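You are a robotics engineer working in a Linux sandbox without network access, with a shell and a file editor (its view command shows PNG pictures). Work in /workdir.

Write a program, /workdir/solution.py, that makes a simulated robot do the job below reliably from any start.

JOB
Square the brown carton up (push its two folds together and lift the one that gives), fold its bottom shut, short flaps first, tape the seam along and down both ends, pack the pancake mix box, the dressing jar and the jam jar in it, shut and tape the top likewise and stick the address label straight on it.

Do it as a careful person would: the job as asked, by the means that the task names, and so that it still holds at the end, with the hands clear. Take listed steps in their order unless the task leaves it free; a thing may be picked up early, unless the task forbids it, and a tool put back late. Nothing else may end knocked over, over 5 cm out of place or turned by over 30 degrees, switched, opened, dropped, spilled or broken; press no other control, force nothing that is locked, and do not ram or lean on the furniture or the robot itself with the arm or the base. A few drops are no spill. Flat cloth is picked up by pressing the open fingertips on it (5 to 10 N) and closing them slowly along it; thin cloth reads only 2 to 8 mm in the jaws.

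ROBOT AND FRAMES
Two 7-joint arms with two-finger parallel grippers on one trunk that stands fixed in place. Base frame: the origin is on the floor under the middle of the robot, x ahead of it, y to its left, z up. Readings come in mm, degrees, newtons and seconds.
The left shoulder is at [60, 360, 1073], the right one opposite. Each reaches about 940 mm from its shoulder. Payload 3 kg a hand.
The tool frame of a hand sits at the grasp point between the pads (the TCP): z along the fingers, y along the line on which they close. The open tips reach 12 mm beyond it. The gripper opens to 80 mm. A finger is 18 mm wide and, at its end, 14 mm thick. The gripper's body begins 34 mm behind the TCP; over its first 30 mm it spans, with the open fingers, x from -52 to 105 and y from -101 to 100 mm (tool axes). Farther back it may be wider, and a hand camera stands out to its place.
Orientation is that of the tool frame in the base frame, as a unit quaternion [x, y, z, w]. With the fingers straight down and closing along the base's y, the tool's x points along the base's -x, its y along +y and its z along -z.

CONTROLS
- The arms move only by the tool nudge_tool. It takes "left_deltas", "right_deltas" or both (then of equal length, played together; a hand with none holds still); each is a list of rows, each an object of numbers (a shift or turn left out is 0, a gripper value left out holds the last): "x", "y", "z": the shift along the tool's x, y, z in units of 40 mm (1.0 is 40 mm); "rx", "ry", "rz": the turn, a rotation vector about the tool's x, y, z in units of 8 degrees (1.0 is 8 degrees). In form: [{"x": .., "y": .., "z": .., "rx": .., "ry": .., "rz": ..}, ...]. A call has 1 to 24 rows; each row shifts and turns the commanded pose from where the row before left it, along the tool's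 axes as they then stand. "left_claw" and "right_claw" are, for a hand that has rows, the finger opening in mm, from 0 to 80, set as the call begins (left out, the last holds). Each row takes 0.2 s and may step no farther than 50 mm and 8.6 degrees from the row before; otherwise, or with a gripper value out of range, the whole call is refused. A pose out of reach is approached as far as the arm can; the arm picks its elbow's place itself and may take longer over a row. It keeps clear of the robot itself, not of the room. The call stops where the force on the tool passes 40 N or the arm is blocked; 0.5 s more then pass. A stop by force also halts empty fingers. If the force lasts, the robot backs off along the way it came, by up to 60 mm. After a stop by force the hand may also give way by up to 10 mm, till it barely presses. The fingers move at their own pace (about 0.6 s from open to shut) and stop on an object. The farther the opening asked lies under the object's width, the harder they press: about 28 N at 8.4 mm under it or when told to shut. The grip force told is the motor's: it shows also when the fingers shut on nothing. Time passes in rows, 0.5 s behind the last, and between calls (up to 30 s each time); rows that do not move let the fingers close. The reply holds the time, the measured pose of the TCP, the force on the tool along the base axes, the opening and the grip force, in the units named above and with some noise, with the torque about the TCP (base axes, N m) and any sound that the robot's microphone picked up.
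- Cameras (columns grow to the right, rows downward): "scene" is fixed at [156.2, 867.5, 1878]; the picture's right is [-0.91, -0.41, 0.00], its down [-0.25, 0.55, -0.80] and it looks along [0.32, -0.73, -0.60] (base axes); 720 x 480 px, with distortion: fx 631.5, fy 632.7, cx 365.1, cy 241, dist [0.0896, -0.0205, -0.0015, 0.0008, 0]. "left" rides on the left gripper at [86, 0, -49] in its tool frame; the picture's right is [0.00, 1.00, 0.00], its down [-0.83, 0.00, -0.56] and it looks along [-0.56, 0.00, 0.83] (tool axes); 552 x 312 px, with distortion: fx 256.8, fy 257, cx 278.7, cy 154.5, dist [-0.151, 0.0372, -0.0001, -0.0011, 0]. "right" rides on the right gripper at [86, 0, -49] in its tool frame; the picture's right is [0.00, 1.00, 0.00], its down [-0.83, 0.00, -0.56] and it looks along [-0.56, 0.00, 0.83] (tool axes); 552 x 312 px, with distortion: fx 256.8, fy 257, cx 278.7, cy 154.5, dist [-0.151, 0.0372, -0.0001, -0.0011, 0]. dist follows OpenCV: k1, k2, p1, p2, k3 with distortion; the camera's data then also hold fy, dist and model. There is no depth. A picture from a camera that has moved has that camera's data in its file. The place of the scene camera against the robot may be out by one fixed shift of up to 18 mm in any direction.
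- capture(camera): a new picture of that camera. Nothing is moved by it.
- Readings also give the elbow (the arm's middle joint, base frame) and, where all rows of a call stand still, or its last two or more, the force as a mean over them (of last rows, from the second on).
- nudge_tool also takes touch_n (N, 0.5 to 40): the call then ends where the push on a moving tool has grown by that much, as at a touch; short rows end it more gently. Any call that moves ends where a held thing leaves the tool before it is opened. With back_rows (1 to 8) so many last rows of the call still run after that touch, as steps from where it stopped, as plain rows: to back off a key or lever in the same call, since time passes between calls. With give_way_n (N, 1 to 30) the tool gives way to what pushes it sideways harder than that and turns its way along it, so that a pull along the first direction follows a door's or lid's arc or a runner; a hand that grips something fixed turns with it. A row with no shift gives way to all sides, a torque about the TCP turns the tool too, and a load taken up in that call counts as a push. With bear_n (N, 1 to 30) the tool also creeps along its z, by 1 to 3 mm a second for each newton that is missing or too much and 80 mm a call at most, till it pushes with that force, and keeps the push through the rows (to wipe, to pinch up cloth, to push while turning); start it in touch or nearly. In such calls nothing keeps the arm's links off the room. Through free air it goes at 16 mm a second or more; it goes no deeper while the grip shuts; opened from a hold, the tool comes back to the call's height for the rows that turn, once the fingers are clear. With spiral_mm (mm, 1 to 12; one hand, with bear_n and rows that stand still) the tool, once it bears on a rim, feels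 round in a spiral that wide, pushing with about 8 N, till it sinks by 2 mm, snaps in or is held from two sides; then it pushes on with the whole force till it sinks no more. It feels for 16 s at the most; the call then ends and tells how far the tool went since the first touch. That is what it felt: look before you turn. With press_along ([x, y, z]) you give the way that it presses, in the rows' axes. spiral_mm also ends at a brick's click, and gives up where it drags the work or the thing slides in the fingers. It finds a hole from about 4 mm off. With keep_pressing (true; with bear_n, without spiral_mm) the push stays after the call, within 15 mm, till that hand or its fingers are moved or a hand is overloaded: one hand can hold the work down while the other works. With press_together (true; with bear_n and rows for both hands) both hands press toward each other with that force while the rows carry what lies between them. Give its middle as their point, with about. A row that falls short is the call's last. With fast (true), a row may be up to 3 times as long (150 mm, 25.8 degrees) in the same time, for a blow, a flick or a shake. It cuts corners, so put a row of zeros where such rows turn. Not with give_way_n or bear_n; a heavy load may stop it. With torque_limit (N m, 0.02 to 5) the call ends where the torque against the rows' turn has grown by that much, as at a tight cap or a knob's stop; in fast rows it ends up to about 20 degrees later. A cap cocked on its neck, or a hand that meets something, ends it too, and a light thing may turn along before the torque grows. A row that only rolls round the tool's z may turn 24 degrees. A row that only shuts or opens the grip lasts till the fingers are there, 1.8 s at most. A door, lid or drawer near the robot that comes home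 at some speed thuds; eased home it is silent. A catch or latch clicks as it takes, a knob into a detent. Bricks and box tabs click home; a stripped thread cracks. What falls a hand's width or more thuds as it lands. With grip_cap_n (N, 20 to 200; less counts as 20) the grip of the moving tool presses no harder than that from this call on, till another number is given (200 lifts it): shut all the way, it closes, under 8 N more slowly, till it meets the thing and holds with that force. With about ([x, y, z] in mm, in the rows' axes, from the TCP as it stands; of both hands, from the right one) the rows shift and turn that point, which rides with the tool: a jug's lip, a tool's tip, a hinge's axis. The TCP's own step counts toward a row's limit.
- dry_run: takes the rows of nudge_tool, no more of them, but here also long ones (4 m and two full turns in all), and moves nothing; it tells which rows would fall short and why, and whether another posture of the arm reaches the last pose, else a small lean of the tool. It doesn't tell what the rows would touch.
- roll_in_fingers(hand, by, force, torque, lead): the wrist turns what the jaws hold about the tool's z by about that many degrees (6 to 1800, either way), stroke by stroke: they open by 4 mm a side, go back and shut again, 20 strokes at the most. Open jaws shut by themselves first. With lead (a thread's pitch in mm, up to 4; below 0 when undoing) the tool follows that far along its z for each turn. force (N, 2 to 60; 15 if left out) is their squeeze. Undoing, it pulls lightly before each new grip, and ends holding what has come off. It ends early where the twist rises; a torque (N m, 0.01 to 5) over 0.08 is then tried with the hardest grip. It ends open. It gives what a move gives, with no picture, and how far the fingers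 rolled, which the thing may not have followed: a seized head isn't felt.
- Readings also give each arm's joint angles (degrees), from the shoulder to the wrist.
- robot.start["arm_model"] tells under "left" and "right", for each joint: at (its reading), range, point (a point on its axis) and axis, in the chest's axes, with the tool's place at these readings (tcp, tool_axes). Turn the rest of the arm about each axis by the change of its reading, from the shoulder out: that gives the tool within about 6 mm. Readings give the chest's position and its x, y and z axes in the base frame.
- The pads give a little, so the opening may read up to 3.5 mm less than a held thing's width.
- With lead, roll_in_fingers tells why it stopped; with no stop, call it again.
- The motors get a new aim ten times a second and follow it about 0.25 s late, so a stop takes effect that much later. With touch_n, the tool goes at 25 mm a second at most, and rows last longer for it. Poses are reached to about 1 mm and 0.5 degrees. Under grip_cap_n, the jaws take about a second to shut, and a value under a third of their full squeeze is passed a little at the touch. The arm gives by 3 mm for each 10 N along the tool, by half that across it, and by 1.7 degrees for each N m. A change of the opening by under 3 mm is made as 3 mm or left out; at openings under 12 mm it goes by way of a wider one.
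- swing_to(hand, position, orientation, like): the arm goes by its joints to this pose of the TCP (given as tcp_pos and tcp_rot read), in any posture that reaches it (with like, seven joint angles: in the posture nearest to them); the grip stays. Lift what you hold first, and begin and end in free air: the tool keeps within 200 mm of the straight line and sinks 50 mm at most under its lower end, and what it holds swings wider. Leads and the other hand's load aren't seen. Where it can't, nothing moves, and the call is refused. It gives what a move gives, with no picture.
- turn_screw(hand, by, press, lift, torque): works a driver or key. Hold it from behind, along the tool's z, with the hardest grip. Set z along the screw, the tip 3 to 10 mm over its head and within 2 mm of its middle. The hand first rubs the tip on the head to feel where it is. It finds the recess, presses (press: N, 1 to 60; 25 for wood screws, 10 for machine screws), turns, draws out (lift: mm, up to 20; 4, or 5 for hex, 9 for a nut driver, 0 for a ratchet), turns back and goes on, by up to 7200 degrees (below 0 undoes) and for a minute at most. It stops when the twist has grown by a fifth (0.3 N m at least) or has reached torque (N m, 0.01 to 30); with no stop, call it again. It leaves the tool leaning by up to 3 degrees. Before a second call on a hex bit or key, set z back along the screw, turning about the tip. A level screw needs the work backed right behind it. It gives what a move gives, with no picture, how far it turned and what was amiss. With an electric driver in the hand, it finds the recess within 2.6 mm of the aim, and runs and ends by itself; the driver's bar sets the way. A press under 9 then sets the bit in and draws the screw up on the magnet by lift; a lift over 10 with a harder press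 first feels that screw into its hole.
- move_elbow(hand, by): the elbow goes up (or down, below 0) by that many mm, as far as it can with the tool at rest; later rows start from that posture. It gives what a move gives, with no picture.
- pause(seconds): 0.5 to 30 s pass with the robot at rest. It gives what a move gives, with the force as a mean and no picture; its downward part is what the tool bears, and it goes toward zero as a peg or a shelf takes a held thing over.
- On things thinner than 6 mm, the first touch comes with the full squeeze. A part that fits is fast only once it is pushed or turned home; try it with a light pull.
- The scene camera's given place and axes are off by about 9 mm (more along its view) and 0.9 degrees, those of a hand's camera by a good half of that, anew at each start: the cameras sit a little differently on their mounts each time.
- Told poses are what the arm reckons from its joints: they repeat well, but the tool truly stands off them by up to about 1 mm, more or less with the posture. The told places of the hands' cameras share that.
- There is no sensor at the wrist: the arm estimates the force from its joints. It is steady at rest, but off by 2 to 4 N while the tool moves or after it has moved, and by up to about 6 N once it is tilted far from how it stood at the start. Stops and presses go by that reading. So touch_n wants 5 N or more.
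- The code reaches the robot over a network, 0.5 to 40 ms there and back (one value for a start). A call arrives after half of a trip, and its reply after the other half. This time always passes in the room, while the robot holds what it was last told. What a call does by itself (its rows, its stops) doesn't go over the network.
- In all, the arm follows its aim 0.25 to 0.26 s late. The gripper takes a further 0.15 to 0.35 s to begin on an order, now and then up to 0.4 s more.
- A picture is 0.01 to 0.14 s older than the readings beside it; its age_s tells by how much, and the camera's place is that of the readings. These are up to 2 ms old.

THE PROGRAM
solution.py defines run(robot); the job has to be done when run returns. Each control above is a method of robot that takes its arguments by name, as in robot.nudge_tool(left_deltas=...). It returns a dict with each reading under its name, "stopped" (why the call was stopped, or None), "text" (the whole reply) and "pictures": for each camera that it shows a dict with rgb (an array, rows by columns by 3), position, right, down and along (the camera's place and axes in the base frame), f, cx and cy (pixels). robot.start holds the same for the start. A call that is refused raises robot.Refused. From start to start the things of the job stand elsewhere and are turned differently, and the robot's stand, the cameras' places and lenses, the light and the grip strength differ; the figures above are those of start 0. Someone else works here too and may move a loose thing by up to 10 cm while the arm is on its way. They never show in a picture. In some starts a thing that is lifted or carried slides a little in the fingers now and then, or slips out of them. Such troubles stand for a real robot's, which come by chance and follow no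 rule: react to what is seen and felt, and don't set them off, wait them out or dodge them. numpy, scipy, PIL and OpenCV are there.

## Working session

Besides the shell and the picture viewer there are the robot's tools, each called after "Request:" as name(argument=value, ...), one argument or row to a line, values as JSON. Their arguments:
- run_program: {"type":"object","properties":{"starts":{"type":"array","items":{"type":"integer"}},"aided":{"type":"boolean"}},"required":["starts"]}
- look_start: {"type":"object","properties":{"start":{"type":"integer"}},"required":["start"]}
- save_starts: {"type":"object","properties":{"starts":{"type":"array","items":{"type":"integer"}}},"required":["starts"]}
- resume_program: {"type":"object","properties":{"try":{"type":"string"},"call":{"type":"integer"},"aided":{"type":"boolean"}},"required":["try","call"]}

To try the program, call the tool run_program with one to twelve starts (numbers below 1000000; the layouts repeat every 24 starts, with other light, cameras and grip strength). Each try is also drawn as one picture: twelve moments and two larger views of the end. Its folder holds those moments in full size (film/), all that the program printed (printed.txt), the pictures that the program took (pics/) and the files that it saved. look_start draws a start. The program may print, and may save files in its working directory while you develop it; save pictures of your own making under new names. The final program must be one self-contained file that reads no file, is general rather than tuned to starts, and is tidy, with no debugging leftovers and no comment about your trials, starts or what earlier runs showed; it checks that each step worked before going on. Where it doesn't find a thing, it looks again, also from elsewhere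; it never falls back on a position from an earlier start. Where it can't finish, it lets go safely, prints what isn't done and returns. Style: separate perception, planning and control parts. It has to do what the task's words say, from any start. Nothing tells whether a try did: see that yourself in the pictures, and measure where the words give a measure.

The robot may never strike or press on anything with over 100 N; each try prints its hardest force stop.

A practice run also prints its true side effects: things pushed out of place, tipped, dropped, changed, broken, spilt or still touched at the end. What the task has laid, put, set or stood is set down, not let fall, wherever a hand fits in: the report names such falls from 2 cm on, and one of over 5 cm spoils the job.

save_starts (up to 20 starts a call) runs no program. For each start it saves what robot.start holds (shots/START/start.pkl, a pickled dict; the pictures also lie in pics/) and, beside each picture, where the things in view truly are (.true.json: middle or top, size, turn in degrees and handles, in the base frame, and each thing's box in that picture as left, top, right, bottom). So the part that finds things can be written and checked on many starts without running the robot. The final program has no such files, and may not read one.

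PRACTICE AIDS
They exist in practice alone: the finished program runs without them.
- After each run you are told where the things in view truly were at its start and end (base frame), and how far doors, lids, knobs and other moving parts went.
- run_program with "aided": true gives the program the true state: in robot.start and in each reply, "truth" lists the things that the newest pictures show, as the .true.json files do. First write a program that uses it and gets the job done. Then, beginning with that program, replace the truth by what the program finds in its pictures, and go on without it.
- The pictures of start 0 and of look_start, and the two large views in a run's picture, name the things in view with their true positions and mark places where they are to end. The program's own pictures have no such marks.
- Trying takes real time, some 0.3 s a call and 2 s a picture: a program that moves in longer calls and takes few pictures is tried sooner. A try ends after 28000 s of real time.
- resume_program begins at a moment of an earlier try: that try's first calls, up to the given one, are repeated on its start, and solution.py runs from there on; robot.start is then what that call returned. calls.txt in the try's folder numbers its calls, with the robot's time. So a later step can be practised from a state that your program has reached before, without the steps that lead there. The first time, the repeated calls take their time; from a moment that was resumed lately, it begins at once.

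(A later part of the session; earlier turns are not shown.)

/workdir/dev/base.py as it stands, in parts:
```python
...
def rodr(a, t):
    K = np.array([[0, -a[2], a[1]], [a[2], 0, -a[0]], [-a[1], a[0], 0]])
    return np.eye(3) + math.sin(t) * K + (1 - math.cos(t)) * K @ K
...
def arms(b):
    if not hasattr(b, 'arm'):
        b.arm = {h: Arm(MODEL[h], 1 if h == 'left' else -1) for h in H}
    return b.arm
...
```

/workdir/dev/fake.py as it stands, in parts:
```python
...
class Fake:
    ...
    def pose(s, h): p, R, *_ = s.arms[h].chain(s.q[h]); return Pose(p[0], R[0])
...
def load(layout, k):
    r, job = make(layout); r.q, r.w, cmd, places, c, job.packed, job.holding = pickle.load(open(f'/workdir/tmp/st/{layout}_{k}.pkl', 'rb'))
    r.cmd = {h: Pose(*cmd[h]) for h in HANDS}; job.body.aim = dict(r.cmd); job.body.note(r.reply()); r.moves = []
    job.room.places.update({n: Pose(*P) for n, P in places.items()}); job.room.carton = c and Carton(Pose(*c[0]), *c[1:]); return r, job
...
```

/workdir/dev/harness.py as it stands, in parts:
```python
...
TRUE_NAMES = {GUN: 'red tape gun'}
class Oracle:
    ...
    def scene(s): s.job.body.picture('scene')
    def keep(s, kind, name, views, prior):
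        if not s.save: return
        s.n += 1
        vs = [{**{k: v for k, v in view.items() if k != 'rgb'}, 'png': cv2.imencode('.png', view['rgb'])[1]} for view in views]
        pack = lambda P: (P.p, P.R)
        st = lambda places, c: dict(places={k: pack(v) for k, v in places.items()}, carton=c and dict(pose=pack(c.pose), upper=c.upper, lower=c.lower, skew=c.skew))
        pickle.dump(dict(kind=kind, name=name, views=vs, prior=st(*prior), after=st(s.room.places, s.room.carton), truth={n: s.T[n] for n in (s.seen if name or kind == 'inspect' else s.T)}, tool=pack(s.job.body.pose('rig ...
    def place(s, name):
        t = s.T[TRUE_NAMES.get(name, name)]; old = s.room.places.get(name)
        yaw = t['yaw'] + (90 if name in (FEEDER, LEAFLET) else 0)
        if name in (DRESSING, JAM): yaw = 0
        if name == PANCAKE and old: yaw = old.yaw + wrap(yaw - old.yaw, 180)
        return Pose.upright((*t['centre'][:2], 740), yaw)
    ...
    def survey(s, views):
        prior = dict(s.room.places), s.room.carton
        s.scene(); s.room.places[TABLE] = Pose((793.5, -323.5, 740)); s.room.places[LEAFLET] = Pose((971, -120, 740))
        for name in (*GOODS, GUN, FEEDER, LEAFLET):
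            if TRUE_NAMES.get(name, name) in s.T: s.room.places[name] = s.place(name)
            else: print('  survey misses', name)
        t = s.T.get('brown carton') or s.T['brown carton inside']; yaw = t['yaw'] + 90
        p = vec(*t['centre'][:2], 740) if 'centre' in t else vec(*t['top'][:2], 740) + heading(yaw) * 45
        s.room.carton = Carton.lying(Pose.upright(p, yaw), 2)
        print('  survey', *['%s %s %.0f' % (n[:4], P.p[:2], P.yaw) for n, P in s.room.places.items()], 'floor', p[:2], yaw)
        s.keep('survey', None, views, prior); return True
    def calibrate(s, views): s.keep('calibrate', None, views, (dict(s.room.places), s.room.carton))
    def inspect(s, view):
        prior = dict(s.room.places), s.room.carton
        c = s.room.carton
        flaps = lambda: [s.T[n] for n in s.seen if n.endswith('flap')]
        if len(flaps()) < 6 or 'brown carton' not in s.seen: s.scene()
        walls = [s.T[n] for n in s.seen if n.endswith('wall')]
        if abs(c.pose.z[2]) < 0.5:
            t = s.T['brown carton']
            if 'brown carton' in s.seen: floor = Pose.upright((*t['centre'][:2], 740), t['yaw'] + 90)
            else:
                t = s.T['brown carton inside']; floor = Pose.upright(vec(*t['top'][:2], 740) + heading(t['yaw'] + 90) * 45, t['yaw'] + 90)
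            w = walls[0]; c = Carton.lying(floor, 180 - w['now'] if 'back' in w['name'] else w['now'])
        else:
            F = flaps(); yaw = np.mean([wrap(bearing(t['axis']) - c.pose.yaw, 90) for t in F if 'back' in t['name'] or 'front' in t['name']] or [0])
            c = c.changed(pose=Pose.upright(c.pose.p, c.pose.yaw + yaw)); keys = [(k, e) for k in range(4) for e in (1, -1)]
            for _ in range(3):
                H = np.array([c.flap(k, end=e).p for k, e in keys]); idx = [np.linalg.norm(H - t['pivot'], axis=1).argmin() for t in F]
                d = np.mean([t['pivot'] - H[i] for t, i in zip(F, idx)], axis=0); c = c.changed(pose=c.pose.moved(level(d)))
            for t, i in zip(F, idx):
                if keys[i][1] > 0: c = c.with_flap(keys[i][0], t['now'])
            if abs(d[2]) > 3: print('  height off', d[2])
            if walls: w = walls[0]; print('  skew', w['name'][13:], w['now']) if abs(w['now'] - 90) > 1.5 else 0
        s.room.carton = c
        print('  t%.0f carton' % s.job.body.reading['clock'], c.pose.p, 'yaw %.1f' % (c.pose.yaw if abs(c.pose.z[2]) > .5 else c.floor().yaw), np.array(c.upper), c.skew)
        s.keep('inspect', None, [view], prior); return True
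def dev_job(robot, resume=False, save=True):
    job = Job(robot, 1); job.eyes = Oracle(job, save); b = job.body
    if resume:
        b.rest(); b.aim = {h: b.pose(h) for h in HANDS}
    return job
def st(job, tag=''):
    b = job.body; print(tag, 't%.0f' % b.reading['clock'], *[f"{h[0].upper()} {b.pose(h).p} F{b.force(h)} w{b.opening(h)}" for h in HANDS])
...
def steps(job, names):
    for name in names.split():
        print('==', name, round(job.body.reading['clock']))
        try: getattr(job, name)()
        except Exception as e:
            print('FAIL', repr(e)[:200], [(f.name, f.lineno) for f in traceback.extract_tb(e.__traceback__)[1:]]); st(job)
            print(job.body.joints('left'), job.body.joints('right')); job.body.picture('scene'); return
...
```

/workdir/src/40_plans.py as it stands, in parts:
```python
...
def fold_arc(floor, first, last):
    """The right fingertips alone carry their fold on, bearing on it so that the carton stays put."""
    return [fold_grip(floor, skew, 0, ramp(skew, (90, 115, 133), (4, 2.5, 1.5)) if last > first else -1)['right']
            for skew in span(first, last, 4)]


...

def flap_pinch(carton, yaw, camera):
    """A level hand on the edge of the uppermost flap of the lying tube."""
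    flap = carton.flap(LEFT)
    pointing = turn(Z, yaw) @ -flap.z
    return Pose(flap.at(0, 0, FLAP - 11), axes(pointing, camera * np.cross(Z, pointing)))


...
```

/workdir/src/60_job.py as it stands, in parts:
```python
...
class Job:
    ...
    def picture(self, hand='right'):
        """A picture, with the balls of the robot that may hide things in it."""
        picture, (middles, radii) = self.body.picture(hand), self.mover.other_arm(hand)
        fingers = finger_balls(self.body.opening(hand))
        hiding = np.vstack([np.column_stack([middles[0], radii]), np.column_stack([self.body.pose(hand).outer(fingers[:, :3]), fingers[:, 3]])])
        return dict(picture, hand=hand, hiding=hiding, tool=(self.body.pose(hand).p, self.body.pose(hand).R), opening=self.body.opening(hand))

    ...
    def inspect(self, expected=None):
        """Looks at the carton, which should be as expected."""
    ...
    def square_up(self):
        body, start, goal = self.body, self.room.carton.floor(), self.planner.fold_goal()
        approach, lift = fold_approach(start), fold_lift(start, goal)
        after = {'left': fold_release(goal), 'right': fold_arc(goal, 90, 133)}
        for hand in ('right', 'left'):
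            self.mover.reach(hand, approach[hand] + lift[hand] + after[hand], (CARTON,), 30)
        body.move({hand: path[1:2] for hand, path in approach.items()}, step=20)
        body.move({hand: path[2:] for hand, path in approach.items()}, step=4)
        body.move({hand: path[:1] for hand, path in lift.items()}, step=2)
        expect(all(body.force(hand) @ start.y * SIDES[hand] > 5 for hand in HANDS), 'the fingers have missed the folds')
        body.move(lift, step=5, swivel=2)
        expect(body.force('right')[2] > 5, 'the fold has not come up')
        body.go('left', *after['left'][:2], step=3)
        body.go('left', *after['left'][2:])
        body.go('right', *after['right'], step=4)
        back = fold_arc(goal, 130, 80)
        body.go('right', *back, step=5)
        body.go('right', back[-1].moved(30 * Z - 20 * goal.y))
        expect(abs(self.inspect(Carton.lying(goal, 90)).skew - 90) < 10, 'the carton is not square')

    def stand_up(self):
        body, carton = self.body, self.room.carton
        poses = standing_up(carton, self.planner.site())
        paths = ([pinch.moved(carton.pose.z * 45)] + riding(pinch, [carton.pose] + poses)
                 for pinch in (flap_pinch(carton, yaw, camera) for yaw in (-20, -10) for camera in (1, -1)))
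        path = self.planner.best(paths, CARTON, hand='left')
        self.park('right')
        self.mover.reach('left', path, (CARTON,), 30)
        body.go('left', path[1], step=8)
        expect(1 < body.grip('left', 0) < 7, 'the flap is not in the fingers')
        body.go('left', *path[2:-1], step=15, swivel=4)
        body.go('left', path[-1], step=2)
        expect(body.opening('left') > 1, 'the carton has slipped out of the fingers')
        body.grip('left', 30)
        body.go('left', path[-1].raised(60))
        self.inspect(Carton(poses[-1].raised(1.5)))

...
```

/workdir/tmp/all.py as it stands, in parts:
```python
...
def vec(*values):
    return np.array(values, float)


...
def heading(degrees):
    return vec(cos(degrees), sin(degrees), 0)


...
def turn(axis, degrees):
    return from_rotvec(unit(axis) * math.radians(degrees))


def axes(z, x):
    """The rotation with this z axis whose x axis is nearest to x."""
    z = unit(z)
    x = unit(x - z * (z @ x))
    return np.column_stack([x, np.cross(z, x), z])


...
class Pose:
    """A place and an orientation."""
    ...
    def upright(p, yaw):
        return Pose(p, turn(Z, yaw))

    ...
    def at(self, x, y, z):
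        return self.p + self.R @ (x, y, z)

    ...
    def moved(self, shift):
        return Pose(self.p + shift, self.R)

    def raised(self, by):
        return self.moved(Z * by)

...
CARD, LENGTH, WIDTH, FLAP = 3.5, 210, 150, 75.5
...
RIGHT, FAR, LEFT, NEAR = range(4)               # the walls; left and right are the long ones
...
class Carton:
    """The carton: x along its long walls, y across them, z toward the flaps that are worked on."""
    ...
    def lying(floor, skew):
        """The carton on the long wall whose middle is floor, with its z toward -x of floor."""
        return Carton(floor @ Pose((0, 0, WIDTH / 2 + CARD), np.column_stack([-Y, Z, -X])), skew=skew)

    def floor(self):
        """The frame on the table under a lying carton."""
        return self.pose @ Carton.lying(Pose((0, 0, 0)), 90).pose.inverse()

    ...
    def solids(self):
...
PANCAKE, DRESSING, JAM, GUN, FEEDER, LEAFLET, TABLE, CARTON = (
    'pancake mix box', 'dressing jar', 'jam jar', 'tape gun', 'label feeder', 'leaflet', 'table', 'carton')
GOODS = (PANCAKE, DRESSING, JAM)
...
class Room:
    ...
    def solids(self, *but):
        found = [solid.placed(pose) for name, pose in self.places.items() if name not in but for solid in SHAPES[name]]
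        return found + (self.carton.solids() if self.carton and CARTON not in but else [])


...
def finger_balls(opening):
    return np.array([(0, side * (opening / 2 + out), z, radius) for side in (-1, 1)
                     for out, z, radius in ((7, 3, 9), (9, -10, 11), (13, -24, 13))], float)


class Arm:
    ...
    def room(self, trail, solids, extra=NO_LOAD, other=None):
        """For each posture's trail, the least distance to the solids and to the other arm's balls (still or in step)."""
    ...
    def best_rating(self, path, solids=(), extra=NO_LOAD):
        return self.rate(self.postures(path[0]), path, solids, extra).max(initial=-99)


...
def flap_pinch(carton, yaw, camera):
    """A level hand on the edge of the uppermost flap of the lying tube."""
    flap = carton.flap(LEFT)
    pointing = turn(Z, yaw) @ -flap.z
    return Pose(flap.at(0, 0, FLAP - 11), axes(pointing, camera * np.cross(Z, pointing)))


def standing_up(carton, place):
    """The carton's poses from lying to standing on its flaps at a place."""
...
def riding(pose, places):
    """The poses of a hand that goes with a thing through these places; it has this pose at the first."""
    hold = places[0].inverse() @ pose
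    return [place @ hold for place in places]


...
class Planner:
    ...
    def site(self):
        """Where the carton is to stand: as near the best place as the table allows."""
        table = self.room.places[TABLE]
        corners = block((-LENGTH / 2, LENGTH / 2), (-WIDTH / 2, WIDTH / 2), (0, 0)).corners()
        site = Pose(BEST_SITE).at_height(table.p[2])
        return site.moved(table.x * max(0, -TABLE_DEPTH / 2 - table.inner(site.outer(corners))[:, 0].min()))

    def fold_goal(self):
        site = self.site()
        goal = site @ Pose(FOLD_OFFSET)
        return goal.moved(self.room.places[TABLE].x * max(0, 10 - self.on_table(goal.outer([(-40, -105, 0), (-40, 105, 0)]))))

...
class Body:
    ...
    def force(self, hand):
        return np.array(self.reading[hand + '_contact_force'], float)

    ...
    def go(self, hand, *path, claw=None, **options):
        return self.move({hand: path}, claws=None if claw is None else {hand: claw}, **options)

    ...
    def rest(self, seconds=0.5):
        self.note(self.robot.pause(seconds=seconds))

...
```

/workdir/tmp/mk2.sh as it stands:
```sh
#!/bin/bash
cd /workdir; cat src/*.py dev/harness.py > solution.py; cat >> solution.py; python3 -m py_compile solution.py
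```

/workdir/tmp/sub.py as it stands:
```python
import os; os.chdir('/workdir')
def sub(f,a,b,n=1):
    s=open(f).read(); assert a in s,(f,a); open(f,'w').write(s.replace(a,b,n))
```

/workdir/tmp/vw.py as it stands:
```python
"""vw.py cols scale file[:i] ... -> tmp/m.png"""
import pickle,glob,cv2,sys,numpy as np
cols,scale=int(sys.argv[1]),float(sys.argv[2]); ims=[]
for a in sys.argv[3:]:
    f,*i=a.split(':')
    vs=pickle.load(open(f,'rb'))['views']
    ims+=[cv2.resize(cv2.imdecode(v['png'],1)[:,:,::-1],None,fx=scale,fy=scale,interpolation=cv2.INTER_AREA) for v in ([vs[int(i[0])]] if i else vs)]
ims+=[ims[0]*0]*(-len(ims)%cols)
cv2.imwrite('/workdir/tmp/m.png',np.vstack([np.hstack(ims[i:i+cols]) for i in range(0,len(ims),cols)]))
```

View /workdir/tmp/m.png

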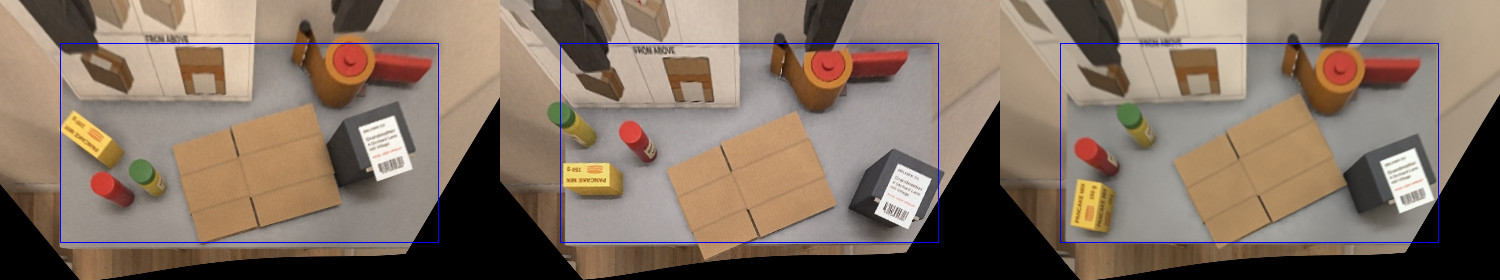

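```bash
cd /workdir && python3 - <<'E'
exec(open('/workdir/tmp/sub.py').read())
sub('dev/harness.py','''        s.scene(); s.room.places[TABLE] = Pose((793.5, -323.5, 740)); s.room.places[LEAFLET] = Pose((971, -120, 740))
        for name in (*GOODS, GUN, FEEDER, LEAFLET):
            if TRUE_NAMES.get(name, name) in s.T: s.room.places[name] = s.place(name)
            else: print('  survey misses', name)
        t = s.T.get('brown carton') or s.T['brown carton inside']; yaw = t['yaw'] + 90
        p = vec(*t['centre'][:2], 740) if 'centre' in t else vec(*t['top'][:2], 740) + heading(yaw) * 45
        s.room.carton = Carton.lying(Pose.upright(p, yaw), 2)
        print('  survey', *['%s %s %.0f' % (n[:4], P.p[:2], P.yaw) for n, P in s.room.places.items()], 'floor', p[:2], yaw)
        s.keep('survey', None, views, prior); return True
    def calibrate(s, views): s.keep('calibrate', None, views, (dict(s.room.places), s.room.carton))
''','''        s.scene(); s.fill(); return True
    def fill(s):
        s.room.places[LEAFLET] = Pose((971, -120, 740))
        for name in (*GOODS, GUN, FEEDER, LEAFLET):
            if TRUE_NAMES.get(name, name) in s.T: s.room.places[name] = s.place(name)
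        s.room.places[TABLE] = s.room.places[LEAFLET] @ Pose((-177.5, -203.5, 0))
        t = s.T.get('brown carton') or s.T['brown carton inside']; yaw = t['yaw'] + 90
        p = vec(*t['centre'][:2], 740) if 'centre' in t else vec(*t['top'][:2], 740) + heading(yaw) * 45
        s.room.carton = Carton.lying(Pose.upright(p, yaw), 2)
    def calibrate(s, views):
        prior = dict(s.room.places), s.room.carton; s.fill(); s.keep('calibrate', None, views, prior)
        print('  survey', *['%s %s %.0f' % (n[:4], P.p[:2], P.yaw) for n, P in s.room.places.items()])
''')
sub('dev/harness.py','''            t = s.T['brown carton']
            if 'brown carton' in s.seen: floor = Pose.upright((*t['centre'][:2], 740), t['yaw'] + 90)
            else:
''','''            t = s.T.get('brown carton')
            if 'brown carton' in s.seen: floor = Pose.upright((*t['centre'][:2], 740), t['yaw'] + 90)
            elif 'brown carton inside' not in s.seen: floor = c.floor()
            else:
''')
sub('dev/harness.py','''def st(job''','''def restore(job, d):
    job.room.places.update({n: Pose(*P) for n, P in d['places'].items()}); c = d['carton']
    job.room.carton = Carton(Pose(*c['pose']), c['upper'], c['lower'], c['skew'])
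def st(job''')
E
cat > tmp/state.py <<'E'
"""state.py lookfile -> python literal of its 'after' state"""
import pickle,sys,numpy as np
d=pickle.load(open(sys.argv[1],'rb'))['after']; r=lambda P:(np.round(P[0],1).tolist(),np.round(P[1],5).tolist())
c=d['carton']; print(repr(dict(places={n:r(P) for n,P in d['places'].items()},carton=dict(pose=r(c['pose']),upper=[float(a) for a in c['upper']],lower=list(c['lower']),skew=float(c['skew'])))).replace('[[','np.array([[').replace(']])',']]))'))
E
cat > tmp/t.py <<'E'
import sys
sys.argv=['x']; __name__='m'
exec(open('/workdir/dev/fake.py').read())
r,job=load(19,3); arm=job.mover.arms['left']
for skew in (80,90):
  carton=Carton.lying(Pose((628,-328,740)),skew); poses=standing_up(carton,job.planner.site())
  for off in (0,20,40):
    out=[]
    for yaw in (-25,-20,-10,0):
      for cam in (1,-1):
        p=flap_pinch(carton,yaw,cam).moved(Y*off); path=[p.moved(carton.pose.z*45)]+riding(p,[carton.pose]+poses)
        out.append(round(arm.best_rating(path,job.room.solids(CARTON),finger_balls(0))))
    print(skew,off,out)
E
OMP_NUM_THREADS=1 python3 tmp/t.py; grep -n "def pinch\|def flip" -A8 dev/box.py dev/base.py | head -40
```

```text
80 0 [-99, -99, -99, -99, -99, -99, -99, -99]
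80 20 [23, 24, 0, -1, -99, -99, -99, -99]
80 40 [27, 27, 27, 27, -99, -99, -99, -99]
90 0 [27, 27, 15, 15, -99, -99, -99, -99]
90 20 [27, 27, 27, 27, -99, -99, -99, -99]
90 40 [27, 27, 27, 27, 21, 20, -99, -99]
```

```bash
cd /workdir && python3 - <<'E'
exec(open('/workdir/tmp/sub.py').read())
sub('src/40_plans.py','''def flap_pinch(carton, yaw, camera):
    """A level hand on the edge of the uppermost flap of the lying tube."""
    flap = carton.flap(LEFT)
    pointing = turn(Z, yaw) @ -flap.z
    return Pose(flap.at(0, 0, FLAP - 11), axes(pointing, camera * np.cross(Z, pointing)))''','''def flap_pinch(carton, aside, camera):
    """A level hand on the edge of the uppermost flap of the lying tube."""
    flap = carton.flap(LEFT)
    pointing = turn(Z, -20) @ -flap.z
    return Pose(flap.at(0, 0, FLAP - 11) + carton.floor().y * aside, axes(pointing, camera * np.cross(Z, pointing)))''')
sub('src/60_job.py','''(flap_pinch(carton, yaw, camera) for yaw in (-20, -10) for camera in (1, -1))''','''(flap_pinch(carton, aside, camera) for aside in (20, 40, 60) for camera in (1, -1))''')
E
S=$(python3 tmp/state.py $(ls runs/065_start19/look*.pkl | tail -1))
tmp/mk2.sh <<E
def run(robot):
    job = dev_job(robot, True); b = job.body; restore(job, $S)
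    job.room.places[GUN] = Pose.upright((931, -580, 740), 86)
    goal = job.planner.fold_goal(); print(goal.p, b.pose('right').p, fold_arc(goal, 132, 133)[-1].p)
    def skew(tag):
        b.picture('scene'); t = job.eyes.T; print(tag, b.force('right'), [t[n]['now'] for n in job.eyes.seen if n.endswith('left wall')], t['brown carton']['centre'] if 'brown carton' in job.eyes.seen else '')
    skew('at 133'); b.rest(4); skew('held')
    b.go('right', *fold_arc(goal, 130, 76), step=5); skew('back'); b.rest(5); skew('later')
    b.go('right', *fold_arc(goal, 78, 133), step=4); skew('again'); b.rest(12)
    back = fold_arc(goal, 130, 76); b.go('right', *back, step=5); skew('back')
    b.go('right', back[-1].moved(30 * Z - 20 * goal.y))
    job.inspect(Carton.lying(goal, 90))
    steps(job, 'stand_up fold_shut')
E
```

```text
(no output)
```

Request:
resume_program(
  try="065_start19",
  call=86,
  aided=true,
)

```text
start 19: the program ran to its end; ended at 344 s after 92 calls; force stops 0; side effects: food carton back bottom is still touched; food carton front bottom is still touched; picture: runs/066_start19/film.png
truly, at the start (base frame, mm): brown carton middle [698.0, -269.0, 742.0], turned -74.0 degrees; pancake mix box middle [786.0, 38.0, 761.0], turned 53.0 degrees; brown carton inside top [655.0, -282.0, 818.0], turned -74.0 degrees; dressing jar middle [692.0, -98.0, 772.0], turned 27.0 degrees; jam jar middle [665.0, -20.0, 772.0], turned -177.0 degrees; address label middle [731.0, -594.0, 815.0], turned -71.0 degrees; brown carton back bottom flap middle [654.0, -438.0, 751.0], turned to 0.0 degrees (shut 90.0, open 0.0); brown carton right bottom flap middle [666.0, -466.0, 744.0], turned to -0.0 degrees (shut 90.0, open 0.0); brown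 carton front bottom flap middle [612.0, -294.0, 742.0], turned to 0.0 degrees (shut 90.0, open 0.0); brown carton left bottom flap middle [608.0, -264.0, 748.0], turned to 0.0 degrees (shut 90.0, open 0.0); brown carton back wall middle [739.0, -413.0, 751.0], turned to 178.0 degrees (shut 90.0, open 0.0); label feeder middle [756.0, -586.0, 777.0], turned -71.0 degrees; brown carton left wall middle [689.0, -241.0, 748.0], turned to 2.0 degrees (shut 90.0, open 0.0); brown carton left top flap middle [771.0, -217.0, 748.0], turned to 0.0 degrees (shut 90.0, open 0.0); brown carton front top flap middle [783.0, -245.0, 742.0], turned to 0.0 degrees (shut 90.0, open 0.0); leaflet middle [971.0, -120.0, 885.0], turned -90.0 degrees
truly, at the end (base frame, mm): brown carton middle [663.0, -289.0, 866.0], turned -5.0 degrees; pancake mix box middle [786.0, 38.0, 761.0], turned 53.0 degrees; brown carton inside top [669.0, -213.0, 911.0], turned -5.0 degrees; dressing jar middle [589.0, 55.0, 772.0], turned 28.0 degrees; jam jar middle [679.0, 71.0, 772.0], turned -177.0 degrees; address label middle [731.0, -594.0, 815.0], turned -71.0 degrees; brown carton left bottom flap middle [604.0, -209.0, 913.0], turned to 90.0 degrees (shut 90.0, open 0.0); brown carton left wall middle [566.0, -204.0, 866.0], turned to 87.6 degrees (shut 90.0, open 0.0); brown carton front bottom flap middle [666.0, -251.0, 917.0], turned to 90.3 degrees (shut 90.0, open 0.0); brown carton back bottom flap middle [678.0, -175.0, 917.0], turned to 90.3 degrees (shut 90.0, open 0.0); brown carton back wall middle [681.0, -137.0, 866.0], turned to 92.4 degrees (shut 90.0, open 0.0); brown carton left top flap middle [566.0, -204.0, 781.0], turned to -0.0 degrees (shut 90.0, open 0.0); brown carton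 right bottom flap middle [741.0, -217.0, 913.0], turned to 90.0 degrees (shut 90.0, open 0.0); brown carton front top flap middle [663.0, -291.0, 778.0], turned to -2.5 degrees (shut 90.0, open 0.0); brown carton back top flap middle [681.0, -141.0, 778.0], turned to 6.1 degrees (shut 90.0, open 0.0); leaflet middle [971.0, -120.0, 885.0], turned -90.0 degrees
truly, parts that move: brown carton back bottom flap turns from 90 (shut) to 0 (open) degrees: 0 at the start, -1.5 to 90.3 on the way, 90.3 at the end; brown carton right bottom flap turns from 90 (shut) to 0 (open) degrees: -0 at the start, -0 to 111.4 on the way, 90 at the end; brown carton front bottom flap turns from 90 (shut) to 0 (open) degrees: 0 at the start, -0.6 to 90.3 on the way, 90.3 at the end; brown carton left bottom flap turns from 90 (shut) to 0 (open) degrees: 0 at the start, 0 to 107 on the way, 90 at the end; brown carton back wall turns from 90 (shut) to 0 (open) degrees: 178 at the start, 45 to 178 on the way, 92.4 at the end; brown carton left wall turns from 90 (shut) to 0 (open) degrees: 2 at the start, 2 to 135 on the way, 87.6 at the end; brown carton left top flap turns from 90 (shut) to 0 (open) degrees: 0 at the start, 0 to 0 on the way, -0 at the end; brown carton front top flap turns from 90 (shut) to 0 (open) degrees: 0 at the start, -2.6 to 4.2 on the way, -2.5 at the end
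[ 630. -325.  740.] [ 630.  -340.   862.9] [ 630.  -339.7  862.4]
at 133 [-1.4  1.2  4.8] [135.0] [628.0, -329.0, 742.0]
held [-1.4  1.2  4.4] [135.0] [628.0, -329.0, 742.0]
back [0.6 1.9 5.4] [77.1] [628.0, -327.0, 742.0]
later [0.7 1.9 5.5] [77.1] [628.0, -327.0, 742.0]
again [-2.7 -3.8  6.2] [135.0] [628.0, -330.0, 742.0]
back [0.4 1.8 4.7] [77.8] [628.0, -329.0, 742.0]
  t195 carton [ 628.  -329.   818.5] yaw 0.0 [0 0 0 0] 77.8
== stand_up 195
  skew right wall 80.7
  t229 carton [ 670. -219.  866.] yaw 0.0 [ 0.1  0.  -0.  -0. ] 90
== fold_shut 229
  skew right wall 87.7
  t258 carton [ 670.8 -218.5  866. ] yaw -4.6 [ 0.1 56.1 -1.5 -0. ] 90
  skew right wall 87.9
  t286 carton [ 670.8 -215.5  866. ] yaw -4.6 [ 0.8 56.1 -1.4 55. ] 90
  skew back wall 92.4
  t344 carton [ 672.2 -212.9  866. ] yaw -4.6 [90.3 90.  90.3 90. ] 90
```

```bash
cd /workdir && python3 - <<'E'
exec(open('/workdir/tmp/sub.py').read())
sub('src/60_job.py','''fold_arc(goal, 130, 80)''','''fold_arc(goal, 130, 89)''')
sub('src/60_job.py','''back[-1].moved(30 * Z - 20 * goal.y))''','''back[-1].moved(30 * Z - 8 * goal.y))''')
E
S=$(python3 tmp/state.py $(ls runs/066_start19/look*.pkl | tail -1))
tmp/mk2.sh <<E
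def run(robot):
    job = dev_job(robot, True); b = job.body; restore(job, $S); job.holding = True
    b.aim['left'] = b.aim['left'].raised(-4)
    steps(job, 'tape turn_over')
E
tail -1 runs/066_start19/calls.txt
```

```text
178 344.0 s capture
```

Request:
resume_program(
  try="066_start19",
  call=178,
  aided=true,
)

```text
start 19: the program ran to its end; ended at 349 s after 6 calls; force stops 0; side effects: food carton back bottom is still touched; food carton front bottom is still touched; picture: runs/067_start19/film.png
truly, at the start (base frame, mm): brown carton middle [698.0, -269.0, 742.0], turned -74.0 degrees; pancake mix box middle [786.0, 38.0, 761.0], turned 53.0 degrees; brown carton inside top [655.0, -282.0, 818.0], turned -74.0 degrees; dressing jar middle [692.0, -98.0, 772.0], turned 27.0 degrees; jam jar middle [665.0, -20.0, 772.0], turned -177.0 degrees; address label middle [731.0, -594.0, 815.0], turned -71.0 degrees; brown carton back bottom flap middle [654.0, -438.0, 751.0], turned to 0.0 degrees (shut 90.0, open 0.0); brown carton right bottom flap middle [666.0, -466.0, 744.0], turned to -0.0 degrees (shut 90.0, open 0.0); brown carton front bottom flap middle [612.0, -294.0, 742.0], turned to 0.0 degrees (shut 90.0, open 0.0); brown carton left bottom flap middle [608.0, -264.0, 748.0], turned to 0.0 degrees (shut 90.0, open 0.0); brown carton back wall middle [739.0, -413.0, 751.0], turned to 178.0 degrees (shut 90.0, open 0.0); label feeder middle [756.0, -586.0, 777.0], turned -71.0 degrees; brown carton left wall middle [689.0, -241.0, 748.0], turned to 2.0 degrees (shut 90.0, open 0.0); brown carton left top flap middle [771.0, -217.0, 748.0], turned to 0.0 degrees (shut 90.0, open 0.0); brown carton front top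 flap middle [783.0, -245.0, 742.0], turned to 0.0 degrees (shut 90.0, open 0.0); leaflet middle [971.0, -120.0, 885.0], turned -90.0 degrees
truly, at the end (base frame, mm): brown carton middle [663.0, -287.0, 866.0], turned -4.0 degrees; pancake mix box middle [786.0, 38.0, 761.0], turned 53.0 degrees; brown carton inside top [669.0, -211.0, 911.0], turned -4.0 degrees; dressing jar middle [589.0, 55.0, 772.0], turned 28.0 degrees; jam jar middle [679.0, 71.0, 772.0], turned -177.0 degrees; address label middle [731.0, -594.0, 815.0], turned -71.0 degrees; brown carton left bottom flap middle [603.0, -206.0, 913.0], turned to 90.0 degrees (shut 90.0, open 0.0); brown carton left wall middle [565.0, -203.0, 866.0], turned to 88.4 degrees (shut 90.0, open 0.0); brown carton front bottom flap middle [666.0, -249.0, 917.0], turned to 90.3 degrees (shut 90.0, open 0.0); brown carton back bottom flap middle [676.0, -172.0, 917.0], turned to 90.3 degrees (shut 90.0, open 0.0); brown carton back wall middle [679.0, -134.0, 866.0], turned to 91.6 degrees (shut 90.0, open 0.0); brown carton right bottom flap middle [740.0, -215.0, 913.0], turned to 90.0 degrees (shut 90.0, open 0.0); brown carton left top flap middle [565.0, -203.0, 781.0], turned to -0.0 degrees (shut 90.0, open 0.0); brown carton front top flap middle [663.0, -289.0, 778.0], turned to -2.5 degrees (shut 90.0, open 0.0); brown carton back top flap middle [679.0, -139.0, 778.0], turned to 6.5 degrees (shut 90.0, open 0.0); brown carton right wall middle [778.0, -219.0, 866.0], turned to 88.4 degrees (shut 90.0, open 0.0)
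truly, parts that move: brown carton back bottom flap turns from 90 (shut) to 0 (open) degrees: 0 at the start, -1.7 to 90.3 on the way, 90.3 at the end; brown carton right bottom flap turns from 90 (shut) to 0 (open) degrees: -0 at the start, -0.2 to 110.2 on the way, 90 at the end; brown carton front bottom flap turns from 90 (shut) to 0 (open) degrees: 0 at the start, -1.7 to 90.3 on the way, 90.3 at the end; brown carton left bottom flap turns from 90 (shut) to 0 (open) degrees: 0 at the start, 0 to 110 on the way, 90 at the end; brown carton back wall turns from 90 (shut) to 0 (open) degrees: 178 at the start, 45 to 178 on the way, 91.6 at the end; brown carton left wall turns from 90 (shut) to 0 (open) degrees: 2 at the start, 2 to 135 on the way, 88.4 at the end; brown carton left top flap turns from 90 (shut) to 0 (open) degrees: 0 at the start, 0 to 0 on the way, -0 at the end; brown carton front top flap turns from 90 (shut) to 0 (open) degrees: 0 at the start, -2.5 to 0 on the way, -2.5 at the end
== tape 345
  miss tape gun
FAIL Trouble('the tape gun is not to be seen') [('tape', 1583), ('take_gun', 1547), ('find', 1294)]
 t349 L [ 589.2 -212.   932.9] F[-2.1 -0.8 12.8] w29.2 R [ 744.7 -532.6 1062.3] F[-1.   0.6  1.6] w79.8
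[[ 92.   57.4 -53.7  89.   28.2  28.7  36.7]] [[-6.5 24.  -9.2 89.5  4.4 58.1 -3. ]]
```

```bash
cd /workdir && python3 tmp/vw.py 2 1 runs/067_start19/look001.pkl $(ls runs/066_start19/look*.pkl | tail -4 | head -3); python3 -c "
import pickle; d=pickle.load(open('/workdir/runs/065_start19/look001.pkl','rb')) if 0 else pickle.load(open('/workdir/runs/065_start19/look002.pkl','rb')); print(d['truth']['red tape gun'])"
```

```text
{'name': 'red tape gun', 'centre': [946.0, -577.0, 769.0], 'size': [307.0, 125.0, 58.0], 'yaw': 84.0, 'tilt': 0, 'foot_top_z': [740.0, 798.0], 'handles': [[954.0, -672.0, 769.0]]}
```

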